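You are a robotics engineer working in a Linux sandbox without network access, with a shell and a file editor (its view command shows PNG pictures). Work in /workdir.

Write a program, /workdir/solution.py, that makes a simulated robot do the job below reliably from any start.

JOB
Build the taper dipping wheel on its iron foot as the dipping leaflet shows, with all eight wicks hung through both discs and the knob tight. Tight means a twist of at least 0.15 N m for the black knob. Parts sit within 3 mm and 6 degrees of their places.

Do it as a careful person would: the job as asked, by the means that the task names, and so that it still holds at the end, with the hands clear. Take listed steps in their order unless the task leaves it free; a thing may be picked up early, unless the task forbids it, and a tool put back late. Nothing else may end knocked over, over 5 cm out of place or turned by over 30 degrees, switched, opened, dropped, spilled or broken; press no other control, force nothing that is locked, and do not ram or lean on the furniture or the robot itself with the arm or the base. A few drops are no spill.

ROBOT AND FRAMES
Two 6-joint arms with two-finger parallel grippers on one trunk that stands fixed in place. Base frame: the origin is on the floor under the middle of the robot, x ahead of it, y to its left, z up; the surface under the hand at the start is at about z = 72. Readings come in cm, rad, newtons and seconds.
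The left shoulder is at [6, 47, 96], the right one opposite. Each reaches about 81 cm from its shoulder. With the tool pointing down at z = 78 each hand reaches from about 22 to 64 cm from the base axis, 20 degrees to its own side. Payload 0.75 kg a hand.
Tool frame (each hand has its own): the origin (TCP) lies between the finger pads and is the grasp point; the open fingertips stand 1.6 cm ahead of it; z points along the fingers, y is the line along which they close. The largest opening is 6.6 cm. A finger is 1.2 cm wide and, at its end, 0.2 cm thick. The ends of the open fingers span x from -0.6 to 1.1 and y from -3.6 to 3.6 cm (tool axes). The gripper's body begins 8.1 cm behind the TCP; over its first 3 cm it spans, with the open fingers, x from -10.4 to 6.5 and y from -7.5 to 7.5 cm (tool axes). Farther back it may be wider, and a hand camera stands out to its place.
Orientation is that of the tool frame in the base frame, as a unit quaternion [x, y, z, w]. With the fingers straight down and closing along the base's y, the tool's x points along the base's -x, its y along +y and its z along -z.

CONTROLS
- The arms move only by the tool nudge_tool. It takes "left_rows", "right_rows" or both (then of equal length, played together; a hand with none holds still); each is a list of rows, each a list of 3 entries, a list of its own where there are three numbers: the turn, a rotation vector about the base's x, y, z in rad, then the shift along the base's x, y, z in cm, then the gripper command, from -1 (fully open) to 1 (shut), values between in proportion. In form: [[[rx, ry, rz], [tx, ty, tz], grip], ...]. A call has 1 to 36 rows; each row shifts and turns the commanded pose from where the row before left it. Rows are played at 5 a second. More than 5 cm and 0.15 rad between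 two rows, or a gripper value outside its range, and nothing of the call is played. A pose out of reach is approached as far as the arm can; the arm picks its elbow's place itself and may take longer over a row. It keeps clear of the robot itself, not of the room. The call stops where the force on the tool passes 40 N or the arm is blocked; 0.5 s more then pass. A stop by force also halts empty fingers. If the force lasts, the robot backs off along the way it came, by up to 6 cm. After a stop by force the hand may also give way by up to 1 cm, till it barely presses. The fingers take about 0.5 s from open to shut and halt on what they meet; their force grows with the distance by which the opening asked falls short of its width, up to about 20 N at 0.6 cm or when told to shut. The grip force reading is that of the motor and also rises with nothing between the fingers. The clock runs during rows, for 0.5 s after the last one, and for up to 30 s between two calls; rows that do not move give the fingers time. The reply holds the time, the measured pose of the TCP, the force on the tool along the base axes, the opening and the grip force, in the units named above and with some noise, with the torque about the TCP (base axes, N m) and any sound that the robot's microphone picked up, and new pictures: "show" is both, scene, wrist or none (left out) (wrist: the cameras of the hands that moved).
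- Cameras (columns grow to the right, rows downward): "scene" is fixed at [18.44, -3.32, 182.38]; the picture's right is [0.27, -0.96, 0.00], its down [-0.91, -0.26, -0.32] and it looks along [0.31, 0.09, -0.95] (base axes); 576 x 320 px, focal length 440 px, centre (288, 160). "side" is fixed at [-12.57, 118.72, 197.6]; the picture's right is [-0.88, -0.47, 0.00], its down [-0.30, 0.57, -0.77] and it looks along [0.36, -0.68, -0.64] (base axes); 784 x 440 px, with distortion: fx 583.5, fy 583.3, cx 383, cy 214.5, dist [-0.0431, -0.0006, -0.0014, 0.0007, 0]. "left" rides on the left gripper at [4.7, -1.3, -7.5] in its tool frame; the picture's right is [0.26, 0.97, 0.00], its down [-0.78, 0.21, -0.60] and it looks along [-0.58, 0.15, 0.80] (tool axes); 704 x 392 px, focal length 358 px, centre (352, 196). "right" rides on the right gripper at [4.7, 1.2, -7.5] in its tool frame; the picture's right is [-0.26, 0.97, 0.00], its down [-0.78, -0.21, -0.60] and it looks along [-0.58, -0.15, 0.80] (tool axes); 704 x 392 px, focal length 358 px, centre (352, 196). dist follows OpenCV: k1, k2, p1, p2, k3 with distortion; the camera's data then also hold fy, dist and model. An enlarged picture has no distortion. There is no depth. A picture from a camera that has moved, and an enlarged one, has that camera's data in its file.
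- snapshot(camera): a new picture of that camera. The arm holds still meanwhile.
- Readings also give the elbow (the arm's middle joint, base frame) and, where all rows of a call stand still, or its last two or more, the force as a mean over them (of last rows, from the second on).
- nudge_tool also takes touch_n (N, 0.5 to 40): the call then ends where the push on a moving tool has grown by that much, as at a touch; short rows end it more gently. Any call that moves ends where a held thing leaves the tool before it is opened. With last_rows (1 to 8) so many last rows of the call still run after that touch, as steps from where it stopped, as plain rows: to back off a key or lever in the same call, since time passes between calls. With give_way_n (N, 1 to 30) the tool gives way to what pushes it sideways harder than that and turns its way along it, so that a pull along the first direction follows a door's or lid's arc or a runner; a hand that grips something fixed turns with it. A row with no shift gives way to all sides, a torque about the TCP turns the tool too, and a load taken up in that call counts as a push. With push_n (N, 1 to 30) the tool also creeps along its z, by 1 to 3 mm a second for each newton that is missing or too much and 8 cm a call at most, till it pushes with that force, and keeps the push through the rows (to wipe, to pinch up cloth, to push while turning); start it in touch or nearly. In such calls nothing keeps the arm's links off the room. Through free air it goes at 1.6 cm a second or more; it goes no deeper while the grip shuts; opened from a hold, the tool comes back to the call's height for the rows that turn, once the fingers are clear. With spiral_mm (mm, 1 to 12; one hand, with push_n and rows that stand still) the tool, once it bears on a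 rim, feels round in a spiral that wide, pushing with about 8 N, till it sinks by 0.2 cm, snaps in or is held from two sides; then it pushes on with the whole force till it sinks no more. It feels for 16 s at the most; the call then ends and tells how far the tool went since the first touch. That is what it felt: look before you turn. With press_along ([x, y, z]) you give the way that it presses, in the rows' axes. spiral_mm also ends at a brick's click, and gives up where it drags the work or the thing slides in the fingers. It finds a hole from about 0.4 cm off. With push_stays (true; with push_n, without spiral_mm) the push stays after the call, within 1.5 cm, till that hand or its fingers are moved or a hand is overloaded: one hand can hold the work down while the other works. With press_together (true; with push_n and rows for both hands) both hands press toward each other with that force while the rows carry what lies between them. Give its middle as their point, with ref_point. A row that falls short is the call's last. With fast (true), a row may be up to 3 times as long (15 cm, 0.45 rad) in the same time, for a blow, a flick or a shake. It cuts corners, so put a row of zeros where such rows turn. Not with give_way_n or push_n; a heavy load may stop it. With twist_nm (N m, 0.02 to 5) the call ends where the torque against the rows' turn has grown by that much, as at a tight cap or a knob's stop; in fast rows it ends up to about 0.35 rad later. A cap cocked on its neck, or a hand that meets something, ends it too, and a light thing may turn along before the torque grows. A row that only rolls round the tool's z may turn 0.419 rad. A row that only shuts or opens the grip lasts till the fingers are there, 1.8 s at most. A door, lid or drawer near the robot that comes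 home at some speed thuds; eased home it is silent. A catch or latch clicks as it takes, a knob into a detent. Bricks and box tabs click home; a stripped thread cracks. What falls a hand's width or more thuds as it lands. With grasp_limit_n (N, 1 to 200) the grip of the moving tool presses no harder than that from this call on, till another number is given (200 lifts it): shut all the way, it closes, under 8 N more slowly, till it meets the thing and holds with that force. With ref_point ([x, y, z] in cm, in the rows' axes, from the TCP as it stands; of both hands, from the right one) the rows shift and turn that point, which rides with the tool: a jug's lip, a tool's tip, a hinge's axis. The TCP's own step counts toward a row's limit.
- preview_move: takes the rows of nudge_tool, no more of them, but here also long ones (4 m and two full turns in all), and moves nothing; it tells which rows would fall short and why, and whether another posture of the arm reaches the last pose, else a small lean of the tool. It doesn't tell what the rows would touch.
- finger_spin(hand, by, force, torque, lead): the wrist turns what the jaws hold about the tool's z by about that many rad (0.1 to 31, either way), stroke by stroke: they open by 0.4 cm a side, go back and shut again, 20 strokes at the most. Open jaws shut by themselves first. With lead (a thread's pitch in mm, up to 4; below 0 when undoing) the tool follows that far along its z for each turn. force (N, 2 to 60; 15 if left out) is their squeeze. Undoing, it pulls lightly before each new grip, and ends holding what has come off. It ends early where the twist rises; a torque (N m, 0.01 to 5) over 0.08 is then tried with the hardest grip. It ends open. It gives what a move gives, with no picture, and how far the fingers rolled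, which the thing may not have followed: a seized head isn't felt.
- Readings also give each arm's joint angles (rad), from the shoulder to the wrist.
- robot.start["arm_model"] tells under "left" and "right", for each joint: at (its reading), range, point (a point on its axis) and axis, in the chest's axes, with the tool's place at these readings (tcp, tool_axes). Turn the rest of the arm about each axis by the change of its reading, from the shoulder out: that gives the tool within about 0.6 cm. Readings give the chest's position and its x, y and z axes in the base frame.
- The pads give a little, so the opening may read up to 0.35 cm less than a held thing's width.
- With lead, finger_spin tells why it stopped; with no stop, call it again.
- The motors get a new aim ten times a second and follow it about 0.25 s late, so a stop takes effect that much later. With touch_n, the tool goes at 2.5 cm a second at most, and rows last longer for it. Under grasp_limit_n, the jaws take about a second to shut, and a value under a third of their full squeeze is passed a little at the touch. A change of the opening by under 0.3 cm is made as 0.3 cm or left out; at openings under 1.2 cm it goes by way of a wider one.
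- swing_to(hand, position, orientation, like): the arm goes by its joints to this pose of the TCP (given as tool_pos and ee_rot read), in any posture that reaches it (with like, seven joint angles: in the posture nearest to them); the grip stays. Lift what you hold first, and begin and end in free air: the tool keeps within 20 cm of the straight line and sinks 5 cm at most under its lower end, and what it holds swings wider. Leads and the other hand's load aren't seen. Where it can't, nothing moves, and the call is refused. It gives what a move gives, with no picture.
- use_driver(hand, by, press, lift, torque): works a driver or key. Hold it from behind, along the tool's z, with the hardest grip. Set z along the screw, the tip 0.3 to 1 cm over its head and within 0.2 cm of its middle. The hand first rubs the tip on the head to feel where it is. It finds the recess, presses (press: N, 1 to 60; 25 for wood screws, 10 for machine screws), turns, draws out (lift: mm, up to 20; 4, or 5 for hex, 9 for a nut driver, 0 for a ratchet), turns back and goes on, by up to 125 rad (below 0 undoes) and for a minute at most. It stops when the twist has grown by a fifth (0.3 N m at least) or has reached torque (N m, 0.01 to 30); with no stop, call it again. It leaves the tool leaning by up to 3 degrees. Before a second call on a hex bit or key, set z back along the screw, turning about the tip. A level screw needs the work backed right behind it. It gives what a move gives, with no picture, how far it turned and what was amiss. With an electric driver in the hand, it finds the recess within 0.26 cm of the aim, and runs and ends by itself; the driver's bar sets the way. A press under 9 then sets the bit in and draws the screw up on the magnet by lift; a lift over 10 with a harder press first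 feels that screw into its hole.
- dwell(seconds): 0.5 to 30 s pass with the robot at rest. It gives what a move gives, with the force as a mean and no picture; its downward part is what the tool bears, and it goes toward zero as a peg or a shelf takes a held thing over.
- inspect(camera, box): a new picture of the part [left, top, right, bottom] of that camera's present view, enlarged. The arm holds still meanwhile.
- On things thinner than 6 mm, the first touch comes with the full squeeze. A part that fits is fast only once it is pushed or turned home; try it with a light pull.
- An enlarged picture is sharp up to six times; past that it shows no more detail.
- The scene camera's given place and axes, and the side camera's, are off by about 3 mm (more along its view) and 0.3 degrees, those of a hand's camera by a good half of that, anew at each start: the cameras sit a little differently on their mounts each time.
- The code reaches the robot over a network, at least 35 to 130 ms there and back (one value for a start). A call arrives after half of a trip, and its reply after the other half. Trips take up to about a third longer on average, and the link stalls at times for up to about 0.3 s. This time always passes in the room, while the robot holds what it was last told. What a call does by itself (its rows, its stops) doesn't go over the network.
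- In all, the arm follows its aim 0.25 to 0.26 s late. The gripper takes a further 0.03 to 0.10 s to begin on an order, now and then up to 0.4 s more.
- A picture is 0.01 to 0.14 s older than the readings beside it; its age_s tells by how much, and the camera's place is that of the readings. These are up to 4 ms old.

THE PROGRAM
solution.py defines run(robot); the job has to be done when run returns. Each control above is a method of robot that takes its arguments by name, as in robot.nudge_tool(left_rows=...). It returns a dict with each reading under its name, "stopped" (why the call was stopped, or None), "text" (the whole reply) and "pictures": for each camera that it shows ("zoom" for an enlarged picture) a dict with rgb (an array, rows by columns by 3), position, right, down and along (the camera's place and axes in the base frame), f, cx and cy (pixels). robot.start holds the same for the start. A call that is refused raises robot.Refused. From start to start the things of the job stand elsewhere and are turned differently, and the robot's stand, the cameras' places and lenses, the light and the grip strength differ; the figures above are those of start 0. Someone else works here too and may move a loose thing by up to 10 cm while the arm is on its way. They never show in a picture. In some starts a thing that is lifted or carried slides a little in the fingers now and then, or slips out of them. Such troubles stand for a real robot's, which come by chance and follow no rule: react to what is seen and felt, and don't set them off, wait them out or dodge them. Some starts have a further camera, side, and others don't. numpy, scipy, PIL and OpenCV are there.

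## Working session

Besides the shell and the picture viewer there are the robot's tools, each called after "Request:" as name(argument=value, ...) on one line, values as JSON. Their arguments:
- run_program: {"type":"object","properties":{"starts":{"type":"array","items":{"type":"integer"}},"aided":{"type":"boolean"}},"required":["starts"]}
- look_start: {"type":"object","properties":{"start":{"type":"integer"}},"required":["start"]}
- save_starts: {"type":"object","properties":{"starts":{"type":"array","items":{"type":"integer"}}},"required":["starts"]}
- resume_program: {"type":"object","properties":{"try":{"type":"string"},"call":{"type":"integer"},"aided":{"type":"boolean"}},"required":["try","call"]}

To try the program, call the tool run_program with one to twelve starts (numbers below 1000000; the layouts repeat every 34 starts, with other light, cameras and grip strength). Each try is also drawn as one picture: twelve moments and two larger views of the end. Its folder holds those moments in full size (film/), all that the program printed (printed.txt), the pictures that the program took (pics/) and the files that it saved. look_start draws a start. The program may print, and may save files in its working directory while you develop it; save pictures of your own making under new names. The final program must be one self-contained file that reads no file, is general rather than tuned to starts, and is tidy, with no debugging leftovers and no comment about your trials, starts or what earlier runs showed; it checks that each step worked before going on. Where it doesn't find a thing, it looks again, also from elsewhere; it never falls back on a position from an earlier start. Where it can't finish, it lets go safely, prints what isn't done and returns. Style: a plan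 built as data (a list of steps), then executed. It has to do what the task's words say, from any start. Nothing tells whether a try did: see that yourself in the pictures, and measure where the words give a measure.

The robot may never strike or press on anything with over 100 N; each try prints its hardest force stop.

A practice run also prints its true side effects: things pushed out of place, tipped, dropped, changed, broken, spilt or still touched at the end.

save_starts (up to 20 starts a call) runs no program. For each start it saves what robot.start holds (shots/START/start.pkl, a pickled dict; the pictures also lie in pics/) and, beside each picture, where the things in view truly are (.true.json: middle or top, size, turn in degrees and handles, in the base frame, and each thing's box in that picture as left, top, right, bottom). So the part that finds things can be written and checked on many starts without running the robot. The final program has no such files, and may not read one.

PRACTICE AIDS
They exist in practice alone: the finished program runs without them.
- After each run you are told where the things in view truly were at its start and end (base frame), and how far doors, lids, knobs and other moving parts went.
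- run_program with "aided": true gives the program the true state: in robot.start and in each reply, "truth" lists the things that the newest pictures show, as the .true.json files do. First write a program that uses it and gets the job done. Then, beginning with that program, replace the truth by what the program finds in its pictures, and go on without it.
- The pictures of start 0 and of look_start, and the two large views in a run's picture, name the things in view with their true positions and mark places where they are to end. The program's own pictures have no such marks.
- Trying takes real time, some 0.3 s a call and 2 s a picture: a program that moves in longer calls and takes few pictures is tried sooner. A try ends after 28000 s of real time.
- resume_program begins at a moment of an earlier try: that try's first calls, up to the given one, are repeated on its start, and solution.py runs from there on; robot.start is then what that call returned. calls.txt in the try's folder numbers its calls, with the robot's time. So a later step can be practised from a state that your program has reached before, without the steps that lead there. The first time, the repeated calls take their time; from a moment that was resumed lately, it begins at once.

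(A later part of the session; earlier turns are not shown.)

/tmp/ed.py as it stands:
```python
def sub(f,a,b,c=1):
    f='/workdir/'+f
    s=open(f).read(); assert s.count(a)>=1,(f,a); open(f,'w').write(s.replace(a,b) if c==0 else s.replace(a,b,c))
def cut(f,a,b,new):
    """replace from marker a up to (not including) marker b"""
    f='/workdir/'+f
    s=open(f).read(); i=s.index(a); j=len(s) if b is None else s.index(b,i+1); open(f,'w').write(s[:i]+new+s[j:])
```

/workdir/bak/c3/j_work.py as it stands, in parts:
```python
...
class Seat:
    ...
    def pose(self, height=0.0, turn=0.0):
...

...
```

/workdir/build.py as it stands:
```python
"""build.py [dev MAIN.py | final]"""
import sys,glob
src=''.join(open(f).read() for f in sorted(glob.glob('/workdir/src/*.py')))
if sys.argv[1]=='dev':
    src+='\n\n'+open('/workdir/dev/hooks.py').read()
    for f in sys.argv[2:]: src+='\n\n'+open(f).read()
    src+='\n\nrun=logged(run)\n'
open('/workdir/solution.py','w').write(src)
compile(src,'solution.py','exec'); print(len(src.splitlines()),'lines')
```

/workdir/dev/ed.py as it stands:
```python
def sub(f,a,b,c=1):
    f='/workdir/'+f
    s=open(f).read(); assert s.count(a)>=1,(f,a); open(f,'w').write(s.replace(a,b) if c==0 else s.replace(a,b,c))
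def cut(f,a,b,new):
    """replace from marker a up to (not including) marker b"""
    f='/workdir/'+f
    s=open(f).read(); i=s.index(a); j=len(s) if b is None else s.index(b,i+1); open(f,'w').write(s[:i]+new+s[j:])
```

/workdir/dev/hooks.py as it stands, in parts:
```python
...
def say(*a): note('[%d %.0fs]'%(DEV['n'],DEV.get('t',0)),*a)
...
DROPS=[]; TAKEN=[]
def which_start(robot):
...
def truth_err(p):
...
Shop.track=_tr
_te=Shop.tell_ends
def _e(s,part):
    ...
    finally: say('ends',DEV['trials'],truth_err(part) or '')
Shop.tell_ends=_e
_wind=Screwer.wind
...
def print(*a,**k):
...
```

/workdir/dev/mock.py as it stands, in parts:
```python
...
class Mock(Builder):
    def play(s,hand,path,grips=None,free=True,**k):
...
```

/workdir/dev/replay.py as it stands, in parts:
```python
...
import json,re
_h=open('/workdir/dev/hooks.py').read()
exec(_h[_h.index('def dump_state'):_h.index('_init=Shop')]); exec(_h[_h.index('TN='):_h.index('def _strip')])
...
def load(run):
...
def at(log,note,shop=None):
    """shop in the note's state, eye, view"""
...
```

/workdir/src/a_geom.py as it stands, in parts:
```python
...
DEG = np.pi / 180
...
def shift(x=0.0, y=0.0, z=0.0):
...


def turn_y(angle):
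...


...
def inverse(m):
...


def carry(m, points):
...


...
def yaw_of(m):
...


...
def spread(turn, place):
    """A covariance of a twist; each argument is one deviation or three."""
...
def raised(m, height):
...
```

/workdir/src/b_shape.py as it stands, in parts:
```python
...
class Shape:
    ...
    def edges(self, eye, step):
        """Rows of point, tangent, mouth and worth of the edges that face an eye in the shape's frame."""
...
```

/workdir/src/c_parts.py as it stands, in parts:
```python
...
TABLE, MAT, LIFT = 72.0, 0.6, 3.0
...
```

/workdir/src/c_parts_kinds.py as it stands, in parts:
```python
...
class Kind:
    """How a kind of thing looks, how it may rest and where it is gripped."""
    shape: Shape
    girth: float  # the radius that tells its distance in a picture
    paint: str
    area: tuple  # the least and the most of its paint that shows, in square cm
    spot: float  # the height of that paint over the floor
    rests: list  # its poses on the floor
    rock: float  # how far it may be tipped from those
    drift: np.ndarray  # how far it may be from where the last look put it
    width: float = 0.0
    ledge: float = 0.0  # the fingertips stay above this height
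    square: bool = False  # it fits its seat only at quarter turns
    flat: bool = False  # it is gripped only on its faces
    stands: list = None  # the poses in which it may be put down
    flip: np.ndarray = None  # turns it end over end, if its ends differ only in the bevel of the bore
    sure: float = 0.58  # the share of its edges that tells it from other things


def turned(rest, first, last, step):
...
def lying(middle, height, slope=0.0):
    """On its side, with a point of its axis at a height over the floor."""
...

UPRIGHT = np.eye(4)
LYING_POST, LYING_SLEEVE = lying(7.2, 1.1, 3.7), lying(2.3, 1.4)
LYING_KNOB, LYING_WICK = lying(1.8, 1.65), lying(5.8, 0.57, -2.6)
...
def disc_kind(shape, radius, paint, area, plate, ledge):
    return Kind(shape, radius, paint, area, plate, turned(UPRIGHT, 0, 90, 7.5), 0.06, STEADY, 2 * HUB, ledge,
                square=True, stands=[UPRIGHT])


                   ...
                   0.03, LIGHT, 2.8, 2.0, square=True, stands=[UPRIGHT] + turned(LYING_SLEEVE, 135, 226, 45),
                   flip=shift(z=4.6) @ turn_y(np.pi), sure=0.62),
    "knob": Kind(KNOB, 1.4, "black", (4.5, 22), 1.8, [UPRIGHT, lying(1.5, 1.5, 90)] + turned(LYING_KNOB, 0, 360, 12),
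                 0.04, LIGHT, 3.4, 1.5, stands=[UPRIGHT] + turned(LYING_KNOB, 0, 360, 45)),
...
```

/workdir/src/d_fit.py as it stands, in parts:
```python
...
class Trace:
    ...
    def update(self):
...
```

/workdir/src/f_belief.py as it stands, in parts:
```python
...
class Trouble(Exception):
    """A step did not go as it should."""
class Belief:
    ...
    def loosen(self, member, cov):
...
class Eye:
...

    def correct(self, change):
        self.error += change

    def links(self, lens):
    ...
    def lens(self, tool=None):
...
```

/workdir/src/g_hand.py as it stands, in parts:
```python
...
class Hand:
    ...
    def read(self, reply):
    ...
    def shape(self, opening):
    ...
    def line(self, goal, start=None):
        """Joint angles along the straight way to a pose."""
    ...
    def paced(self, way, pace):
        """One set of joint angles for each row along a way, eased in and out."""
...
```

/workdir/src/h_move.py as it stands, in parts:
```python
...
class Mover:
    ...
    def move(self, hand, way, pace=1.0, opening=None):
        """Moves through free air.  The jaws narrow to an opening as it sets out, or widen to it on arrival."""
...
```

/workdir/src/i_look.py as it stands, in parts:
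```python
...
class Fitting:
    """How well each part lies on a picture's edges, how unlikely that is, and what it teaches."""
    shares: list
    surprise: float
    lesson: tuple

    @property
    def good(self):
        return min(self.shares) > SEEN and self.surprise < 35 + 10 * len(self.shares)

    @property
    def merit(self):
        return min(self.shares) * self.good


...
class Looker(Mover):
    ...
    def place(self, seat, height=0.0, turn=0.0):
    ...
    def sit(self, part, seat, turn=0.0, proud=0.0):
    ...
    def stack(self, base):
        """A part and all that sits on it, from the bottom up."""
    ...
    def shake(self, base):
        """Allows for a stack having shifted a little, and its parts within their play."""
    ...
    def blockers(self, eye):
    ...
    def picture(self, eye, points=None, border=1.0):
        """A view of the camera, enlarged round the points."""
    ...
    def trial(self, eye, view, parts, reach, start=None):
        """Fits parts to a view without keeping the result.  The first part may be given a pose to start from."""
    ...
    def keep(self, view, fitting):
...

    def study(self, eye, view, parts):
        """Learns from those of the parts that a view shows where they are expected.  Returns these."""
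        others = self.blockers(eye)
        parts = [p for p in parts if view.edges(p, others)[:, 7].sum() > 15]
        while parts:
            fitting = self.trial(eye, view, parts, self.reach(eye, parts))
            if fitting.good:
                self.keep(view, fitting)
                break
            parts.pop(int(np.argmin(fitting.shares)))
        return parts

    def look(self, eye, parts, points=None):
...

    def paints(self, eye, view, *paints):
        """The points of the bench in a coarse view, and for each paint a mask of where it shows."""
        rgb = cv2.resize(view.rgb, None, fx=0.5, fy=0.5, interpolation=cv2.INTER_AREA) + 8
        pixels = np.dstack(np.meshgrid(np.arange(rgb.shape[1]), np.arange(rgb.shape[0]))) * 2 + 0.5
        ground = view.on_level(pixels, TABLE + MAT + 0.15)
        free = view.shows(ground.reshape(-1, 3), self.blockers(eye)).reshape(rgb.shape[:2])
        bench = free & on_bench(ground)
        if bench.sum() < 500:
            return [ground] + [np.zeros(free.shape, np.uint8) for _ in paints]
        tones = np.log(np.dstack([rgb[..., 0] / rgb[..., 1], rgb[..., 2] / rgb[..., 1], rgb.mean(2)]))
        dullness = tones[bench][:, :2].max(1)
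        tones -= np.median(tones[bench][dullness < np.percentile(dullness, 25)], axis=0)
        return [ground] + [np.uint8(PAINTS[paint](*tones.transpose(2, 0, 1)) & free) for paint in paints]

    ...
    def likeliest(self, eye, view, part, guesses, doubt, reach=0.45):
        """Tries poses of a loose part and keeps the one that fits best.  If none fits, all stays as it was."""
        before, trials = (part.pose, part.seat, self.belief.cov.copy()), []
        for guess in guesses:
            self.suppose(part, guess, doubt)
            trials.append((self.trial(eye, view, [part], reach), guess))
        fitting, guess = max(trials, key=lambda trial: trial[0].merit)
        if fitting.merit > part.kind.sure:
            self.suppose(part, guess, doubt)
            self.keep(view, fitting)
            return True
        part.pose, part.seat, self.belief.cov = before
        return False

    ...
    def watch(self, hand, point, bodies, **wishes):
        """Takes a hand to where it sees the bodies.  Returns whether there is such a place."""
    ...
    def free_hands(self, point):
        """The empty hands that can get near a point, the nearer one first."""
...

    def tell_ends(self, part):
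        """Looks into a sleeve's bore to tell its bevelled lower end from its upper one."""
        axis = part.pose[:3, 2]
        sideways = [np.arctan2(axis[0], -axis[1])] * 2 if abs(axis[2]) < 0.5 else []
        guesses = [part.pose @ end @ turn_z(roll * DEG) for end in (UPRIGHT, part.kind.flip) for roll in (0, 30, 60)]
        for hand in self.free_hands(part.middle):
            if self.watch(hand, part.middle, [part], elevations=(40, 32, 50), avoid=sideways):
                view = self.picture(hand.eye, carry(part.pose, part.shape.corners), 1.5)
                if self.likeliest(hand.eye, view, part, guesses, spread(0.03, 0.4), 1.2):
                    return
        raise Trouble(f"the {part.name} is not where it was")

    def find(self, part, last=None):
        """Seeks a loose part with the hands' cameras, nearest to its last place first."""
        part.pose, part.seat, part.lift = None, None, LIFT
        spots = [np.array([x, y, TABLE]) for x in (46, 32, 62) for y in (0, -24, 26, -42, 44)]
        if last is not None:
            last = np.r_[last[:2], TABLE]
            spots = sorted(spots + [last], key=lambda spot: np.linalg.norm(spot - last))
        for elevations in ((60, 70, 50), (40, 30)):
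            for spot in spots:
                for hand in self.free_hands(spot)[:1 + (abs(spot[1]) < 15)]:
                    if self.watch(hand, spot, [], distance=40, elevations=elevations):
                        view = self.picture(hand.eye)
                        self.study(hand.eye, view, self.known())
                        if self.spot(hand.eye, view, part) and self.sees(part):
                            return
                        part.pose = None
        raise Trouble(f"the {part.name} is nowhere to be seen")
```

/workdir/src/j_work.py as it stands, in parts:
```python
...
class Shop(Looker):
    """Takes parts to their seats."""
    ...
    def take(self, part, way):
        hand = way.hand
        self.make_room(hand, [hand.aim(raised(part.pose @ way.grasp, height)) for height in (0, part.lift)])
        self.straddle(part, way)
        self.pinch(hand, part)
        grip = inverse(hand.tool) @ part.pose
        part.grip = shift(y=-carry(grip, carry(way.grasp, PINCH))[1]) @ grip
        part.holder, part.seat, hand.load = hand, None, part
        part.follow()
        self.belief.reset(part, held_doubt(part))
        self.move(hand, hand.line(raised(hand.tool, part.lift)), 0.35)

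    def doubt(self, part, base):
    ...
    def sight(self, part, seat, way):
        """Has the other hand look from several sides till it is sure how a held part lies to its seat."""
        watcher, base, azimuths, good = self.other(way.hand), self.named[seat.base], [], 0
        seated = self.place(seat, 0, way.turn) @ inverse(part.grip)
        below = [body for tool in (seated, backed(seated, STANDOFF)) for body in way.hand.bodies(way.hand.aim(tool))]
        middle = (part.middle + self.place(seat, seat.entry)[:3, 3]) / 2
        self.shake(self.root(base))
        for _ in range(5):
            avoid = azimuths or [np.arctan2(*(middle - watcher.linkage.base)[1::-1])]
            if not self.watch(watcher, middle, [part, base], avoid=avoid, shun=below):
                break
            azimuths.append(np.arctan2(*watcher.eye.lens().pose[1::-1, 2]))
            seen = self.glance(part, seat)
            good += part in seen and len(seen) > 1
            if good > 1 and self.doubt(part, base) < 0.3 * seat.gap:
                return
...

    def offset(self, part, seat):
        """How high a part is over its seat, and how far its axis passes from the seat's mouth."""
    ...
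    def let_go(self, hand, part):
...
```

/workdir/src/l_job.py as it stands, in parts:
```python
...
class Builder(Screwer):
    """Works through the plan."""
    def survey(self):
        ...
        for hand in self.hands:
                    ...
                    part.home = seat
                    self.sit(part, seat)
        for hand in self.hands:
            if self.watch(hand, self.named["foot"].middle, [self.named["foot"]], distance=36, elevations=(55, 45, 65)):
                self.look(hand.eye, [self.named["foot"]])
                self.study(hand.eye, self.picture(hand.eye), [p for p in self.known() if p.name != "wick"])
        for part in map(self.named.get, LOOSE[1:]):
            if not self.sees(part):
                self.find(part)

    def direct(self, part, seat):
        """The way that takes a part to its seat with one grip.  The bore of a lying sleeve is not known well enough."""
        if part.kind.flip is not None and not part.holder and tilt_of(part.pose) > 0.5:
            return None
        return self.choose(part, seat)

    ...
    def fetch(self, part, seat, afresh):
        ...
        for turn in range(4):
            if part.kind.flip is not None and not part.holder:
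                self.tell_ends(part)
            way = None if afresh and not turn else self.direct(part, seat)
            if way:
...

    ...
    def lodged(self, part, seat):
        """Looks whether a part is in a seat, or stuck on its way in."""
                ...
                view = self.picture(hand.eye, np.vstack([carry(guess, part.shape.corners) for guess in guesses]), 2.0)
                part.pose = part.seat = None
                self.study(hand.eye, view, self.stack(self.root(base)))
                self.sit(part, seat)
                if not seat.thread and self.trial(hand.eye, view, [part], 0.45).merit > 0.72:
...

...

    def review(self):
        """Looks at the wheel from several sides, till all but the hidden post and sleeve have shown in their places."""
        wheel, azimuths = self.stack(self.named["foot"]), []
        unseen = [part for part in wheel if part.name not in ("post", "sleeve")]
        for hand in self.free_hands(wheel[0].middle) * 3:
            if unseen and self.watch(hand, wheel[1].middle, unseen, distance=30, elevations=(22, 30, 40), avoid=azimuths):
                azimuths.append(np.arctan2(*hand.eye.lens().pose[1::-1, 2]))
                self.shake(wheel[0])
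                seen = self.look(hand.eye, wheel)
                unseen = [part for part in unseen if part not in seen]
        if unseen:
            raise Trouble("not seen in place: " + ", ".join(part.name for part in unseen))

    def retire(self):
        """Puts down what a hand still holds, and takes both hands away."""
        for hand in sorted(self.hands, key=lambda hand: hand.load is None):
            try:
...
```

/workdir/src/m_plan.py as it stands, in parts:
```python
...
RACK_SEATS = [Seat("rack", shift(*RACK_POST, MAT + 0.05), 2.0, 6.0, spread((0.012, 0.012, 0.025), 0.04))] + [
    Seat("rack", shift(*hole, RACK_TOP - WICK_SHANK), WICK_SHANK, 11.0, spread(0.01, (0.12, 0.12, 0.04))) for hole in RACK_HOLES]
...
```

```bash
cd /workdir && cat > /tmp/e2.py <<'EOF'
exec(open('/workdir/dev/ed.py').read())
K='src/c_parts_kinds.py'
sub(K,'''    flip: np.ndarray = None  # turns it end over end, if its ends differ only in the bevel of the bore
''','''    twins: list = None  # the turns after which it looks the same but for its bore
''')
sub(K,'''                square=True, stands=[UPRIGHT])
''','''                square=True, stands=[UPRIGHT], twins=turned(UPRIGHT, 0, 90, 22.5))
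''')
sub(K,'''flip=shift(z=4.6) @ turn_y(np.pi), sure=0.62),''','''twins=turned(UPRIGHT, 0, 90, 30) + turned(lying(2.3, 2.3, 90), 0, 90, 30), sure=0.62),''')
L='src/i_look.py'
cut(L,'    def tell_ends(self, part):','    def find(self, part, last=None):','''    def tell_bore(self, part):
        """Looks into a part's bore to tell how its square is turned, and which end has the bevel."""
        axis = part.pose[:3, 2]
        sideways = [np.arctan2(axis[0], -axis[1])] * 2 if abs(axis[2]) < 0.5 else []
        guesses = [part.pose @ twin for twin in part.kind.twins]
        for hand in self.free_hands(part.middle):
            if self.watch(hand, part.middle, [part], elevations=(40, 32, 50), avoid=sideways):
                view = self.picture(hand.eye, carry(part.pose, part.shape.corners), 1.5)
                if self.likeliest(hand.eye, view, part, guesses, spread(0.03, 0.4), 1.2):
                    return
        raise Trouble(f"the {part.name} is not where it was")

''')
sub(L,'''        """Tries poses of a loose part and keeps the one that fits best.  If none fits, all stays as it was."""''',
'''        """Tries poses of a loose part, keeps the best and returns its merit.  If none fits, all stays as it was."""''')
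sub(L,'''            self.keep(view, fitting)
            return True
        part.pose, part.seat, self.belief.cov = before
        return False
''','''            self.keep(view, fitting)
            return fitting.merit
        part.pose, part.seat, self.belief.cov = before
        return 0.0
''')
sub(L,'''        parts = [p for p in parts if view.edges(p, others)[:, 7].sum() > 15]
''','''        parts = self.exposed(eye, view, parts, 15)
''')
sub(L,'''        """Learns from those of the parts that a view shows where they are expected.  Returns these."""
        others = self.blockers(eye)
''','''        """Learns from those of the parts that a view shows where they are expected.  Returns these."""
''')
sub(L,'''    def study(self, eye, view, parts):
''','''    def exposed(self, eye, view, parts, least=40):
        """Those of the parts of which a view ought to show so many edge points."""
        others = self.blockers(eye)
        return [part for part in parts if view.edges(part, others)[:, 7].sum() > least]

    def study(self, eye, view, parts):
''')
sub(L,'''    def paints(self, eye, view, *paints):
''','''    def gone(self, part, eyes):
        """Whether a part fails to show to the first of these cameras that has a good view of its place."""
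        for eye in eyes:
            view = self.picture(eye, carry(part.pose, part.shape.corners))
            if self.exposed(eye, view, [part]):
                return self.trial(eye, view, [part], 0.7).shares[0] < 0.3
        return False

    def paints(self, eye, view, *paints):
''')
W='src/j_work.py'
sub(W,'''        self.move(hand, hand.line(raised(hand.tool, part.lift)), 0.35)
''','''        low = hand.tool
        self.move(hand, hand.line(raised(low, part.lift)), 0.35)
        if part.home and part.kind.square and self.gone(self.named[part.home.base], (hand.eye, self.scene)):
            self.play(hand, hand.paced(hand.line(low), 0.2), free=False, touch_n=15)
            self.let_go(hand, part)
            raise Trouble(f"the {part.name} is jammed in its holder")
''')
J='src/l_job.py'
sub(J,'''if part.kind.flip is not None and not part.holder and tilt_of''','''if part.kind.twins and not part.holder and tilt_of''')
sub(J,'''            if part.kind.flip is not None and not part.holder:
                self.tell_ends(part)
''','''            if part.kind.twins and not part.holder:
                self.tell_bore(part)
''')
cut(J,'''                self.sit(part, seat)
                if not seat.thread and self.trial(''','''        part.pose = part.seat = None
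        return False
''','''                self.sit(part, seat)
                self.belief.loosen(part, spread((0, 0, 0.1), 0))
                seated = self.trial(hand.eye, view, [part], 0.45)
                merit = self.likeliest(hand.eye, view, part, guesses, spread(0.05, 0.5), 1.2)
                if not seat.thread and seated.merit > max(merit - 0.06, 0.6):
                    self.sit(part, seat, seated.lesson[2][8])
                    return True
                if merit:
                    height, aside = self.offset(part, seat)
                    part.lift = max(seat.hover - height, LIFT)
                    if height < (seat.entry - 0.7 if seat is part.home else seat.thread + 0.3) and aside < 0.6:
                        self.sit(part, seat, yaw_of(inverse(self.place(seat)) @ part.pose), np.clip(height, 0, seat.thread))
                    return True
''')
cut(J,'    def review(self):','    def retire(self):','''    def review(self):
        """Looks at the wheel from several sides, till each outer part that is not hidden has shown in its place."""
        wheel, azimuths, due, seen = self.stack(self.named["foot"]), [], set(), set()
        outer = [part for part in wheel if part.name not in ("post", "sleeve")]
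        for hand in self.free_hands(wheel[0].middle) * 3:
            wanted = outer if len(azimuths) < 2 else [part for part in outer if part in due - seen]
            if wanted and self.watch(hand, wheel[1].middle, wanted, distance=30, elevations=(22, 30, 40), avoid=azimuths):
                azimuths.append(hand.eye.azimuth)
                self.shake(wheel[0])
                view = self.picture(hand.eye, np.vstack([carry(part.pose, part.shape.corners) for part in wheel]), 1.5)
                due.update(self.exposed(hand.eye, view, outer))
                seen.update(self.study(hand.eye, view, wheel))
        if due - seen:
            raise Trouble("not seen in place: " + ", ".join(part.name for part in due - seen))

''')
sub(W,'azimuths.append(np.arctan2(*watcher.eye.lens().pose[1::-1, 2]))','azimuths.append(watcher.eye.azimuth)')
sub('src/f_belief.py','''    def correct(self, change):
        self.error += change
''','''    @property
    def azimuth(self):
        return np.arctan2(*self.lens().pose[1::-1, 2])

    def correct(self, change):
        self.error += change
''')
sub('dev/hooks.py','''_te=Shop.tell_ends''','''_te=Shop.tell_bore''')
sub('dev/hooks.py','''Shop.tell_ends=_e''','''Shop.tell_bore=_e
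_gone=Shop.gone
def _g(s,*a):
    DEV['trials']=[]; r=_gone(s,*a); say('gone',r,DEV['trials']); return r
Shop.gone=_g
_lodged=Builder.lodged
def _l(s,part,seat):
    DEV['trials']=[]; r=_lodged(s,part,seat); say('lodged',part.name,r,'seated' if part.seat else '',DEV['trials'],truth_err(part) or ''); return r
Builder.lodged=_l''')
EOF
python3 /tmp/e2.py; grep -n "tell_ends\|flip" -r src dev/*.py | head; python3 - <<'EOF'
exec(open('/workdir/dev/lib.py').read())
print(lying(2.3,2.3,90).round(2))
EOF
```

```text
dev/kin.py:26:def tool(p,lean=0,head=0,flip=0):
dev/kin.py:27:    return T(Rz(np.radians(head))@Ry(np.radians(180-lean))@Rz(np.pi*flip),p)
dev/mock.py:29:    def tell_ends(s,*a): pass
[[-1.   0.   0.  -0. ]
 [ 0.   1.   0.   0. ]
 [-0.   0.  -1.   4.6]
 [ 0.   0.   0.   1. ]]
```

```bash
cd /workdir && cat > /tmp/e3.py <<'EOF'
exec(open('/workdir/dev/ed.py').read())
K='src/c_parts_kinds.py'
sub(K,'turned(lying(2.3, 2.3, 90), 0, 90, 30)','turned(upturned(4.6), 0, 90, 30)')
sub(K,'lying(1.5, 1.5, 90)','upturned(3.0)')
sub(K,'''UPRIGHT = np.eye(4)
''','''def upturned(height):
    return shift(z=height) @ turn_y(np.pi)


UPRIGHT = np.eye(4)
''')
sub('dev/mock.py','    def tell_ends(s,*a): pass','    def tell_bore(s,*a): pass\n    def gone(s,*a): return False')
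EOF
python3 /tmp/e3.py; sed -n 1,60p dev/mock.py | cut -c1-200; cat > /tmp/r1.py <<'EOF'
exec(open('/workdir/dev/replay.py').read())
np.set_printoptions(precision=2,suppress=True,linewidth=200)
log=load('020_start2')
note=next(n for n in log['notes'] if n['n']==45)
shop,eye,view=at(log,note); shop.__class__=Builder
shop.watch=lambda *a,**k:True; shop.picture=lambda *a,**k:view; shop.free_hands=lambda p:[eye.hand]
post=shop.named['post']
print(shop.lodged(post,RACK_SEATS[0]),post.seat is RACK_SEATS[0],post.turn/DEG,post.lift)
EOF
python3 /tmp/r1.py
```

```text
"""kinematic mock: planning only.  python3 dev/mock.py START [variant]"""
exec(open('/workdir/dev/replay.py').read())
import time,traceback,json
def layout(start):
    T={}
    for f in sorted(glob.glob('/workdir/shots/%d/pics/*.true.json'%start)):
        d=json.load(open(f)); d=d['things'] if isinstance(d,dict) and 'things' in d else d
        for t in d:
            if t['name'] in TN or 'leaflet' in t['name']: T[TN.get(t['name'],'leaflet')]=t
    return T
class MockRobot:
    def __init__(s,start):
        s.start=pickle.load(open('/workdir/shots/%d/start.pkl'%start,'rb')); s.r={k:v for k,v in s.start.items() if k.startswith(('left','right'))}; s.n=0; s.rows=0
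class Mock(Builder):
    def play(s,hand,path,grips=None,free=True,**k):
        grips=[hand.grip]*len(path) if grips is None else grips; hand.grip=grips[-1]; s.robot.n+=1; s.robot.rows+=len(path)
        for q in path:
            if not within_range(q,0.06): s.out.append('RANGE%s'%q.round(2)); break
        if len(path)>1 and np.abs(np.diff(path,axis=0)).max()>.35: s.out.append('JUMP')
        gap=min(apart(hand.bodies(q)[:2],s.other(hand).bodies()) for q in path[::2])
        if gap<1.5: s.out.append('ARMS%.1f'%gap)
        hand.q=np.array(path[-1]); hand.opening=(1-hand.grip)*OPEN/2 if hand.grip<.99 else s.target.kind.width-.12; hand.reading=hand.linkage.tool(hand.q); hand.correct(np.zeros(12))
    def picture(s,eye,*a,**k): s.robot.n+=1; return eye.lens()
    def study(s,eye,view,parts):
        others=s.blockers(eye); return [p for p in parts if view.edges(p,others)[:,7].sum()*4>15]
    def doubt(s,*a): return 0
    def likeliest(s,*a): return False
    def track(s,*a): pass
    def tell_bore(s,*a): pass
    def gone(s,*a): return False
    def wind(s,seat,way,tq):
        hand,n=way.hand,way.notches; s.out.append('wind%s%.0f/%d'%(hand.side[0],180-tilt_of(hand.tool)/DEG,n))
        hand.roll_torque=0; Builder.wind(s,seat,way,tq); return len(tq)>n
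    def bare_spots(s,r):
        f=s.named['foot'].pose[:3,3]; return np.array([[x,y,72.] for x in np.arange(20+r,80,2.) for y in np.arange(f[1]-10+r,f[1]+19-r,2.) if np.hypot(x-f[0],y-f[1])>8+r])
    def find(s,part,last=None): s.out.append('staged')
    def recover(s,*a): raise RuntimeError('recover')
    def take(s,part,way):
        s.out.append('%s%.0f'%(way.hand.side[0],180-tilt_of(way.grasp)/DEG)+('d%.1f'%way.drop if way.drop>.2 else '')); Builder.take(s,part,way)
    def pinch(s,hand,part): s.target=part; Builder.pinch(s,hand,part)
    def park(s,hand): s.parks+=1; Builder.park(s,hand)
_det=detour
def detour(*a):
    t=time.time(); w=_det(*a); SHOP.out.append('RRT%s%.0fs'%('' if w is not None else '-fail',time.time()-t)); return w
def make(start):
    global SHOP
    SHOP=s=Mock(MockRobot(start),new_parts()); s.out=[]; s.parks=0; T=layout(start); P=s.named
    f=T.get('foot'); r=T.get('rack')
    if f is None: f=dict(centre=[r['centre'][0],r['centre'][1]-31,0])
    if r is None: r=dict(centre=[f['centre'][0],f['centre'][1]+31,0],yaw=-90)
    P['foot'].pose=shift(*f['centre'][:2],72); P['rack'].pose=shift(*r['centre'][:2],72)@turn_z((r['yaw']+90)*DEG)
    l=T.get('leaflet'); P['leaflet'].pose=shift(*l['centre'][:2],72)@turn_z((l['yaw']+90)*DEG)@shift(-7.4) if l else shift(f['centre'][0]+22,f['centre'][1]+2,72)
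    for n,h,d in (('red disc',1,(-7,-19)),('blue disc',1.1,(-5,-35)),('white keeper',.85,(14,-26)),('sleeve',2.3,(6,-38)),('knob',1.5,(-14,27))):
        t=T.get(n) or dict(centre=[f['centre'][0]+d[0],f['centre'][1]+d[1],72.6+h],yaw=0)
        P[n].pose=shift(*t['centre'])@turn_z(t['yaw']*DEG)@turn_y(np.pi/2 if (t.get('tilt') or 0)>45 else 0)@shift(z=-h)
    for part,seat in zip([p for p in s.parts if p.name in('post','wick')],RACK_SEATS): part.home=seat; s.sit(part,seat)
    return s
def go(start,edit=None):
    s=make(start); t=time.time()
    if edit: edit(s)
True True 4.7716106965072695 6.0
```

```bash
cd /workdir && cat > dev/x_drop.py <<'EOF'
_run=run
def run(robot):
    DROPS.extend({
     2:[('post',1,0,4),('red disc',1,0,5),('sleeve',1,0,4),('blue disc',1,0,4),('wick',2,0,4),('white keeper',1,0,4),('knob',1,0,4)],
     11:[('post',1,0,6),('wick',1,0,6),('wick',5,0,10)],
     13:[('post',1,0,7),('red disc',1,1,2),('wick',3,0,7)],
     16:[('post',1,0,5),('white keeper',1,1,2),('knob',1,0,5)],
     19:[('post',1,0,6),('blue disc',1,1,2),('knob',1,1,2)],
    }.get(which_start(robot),[]))
    _run(robot)
EOF
python3 build.py dev dev/x_drop.py && (timeout 300 python3 dev/mock.py 5 2>&1 | tail -3)
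mkdir -p bak/s5; cp src/*.py bak/s5/
```

```text
2315 lines
 5 |po l10 |re r28 |sl r10 |bl r10 |wi l20 |wi l20 |wi l20 |wi l10 |wi l28 |wi l20 |wi l20 |wi l20 |wh r10 |kn l20d0.6 windl20/8 windr10/8 windr10/8 |kn |rev calls 333 parks 11 rows 2294 cpu 62
```

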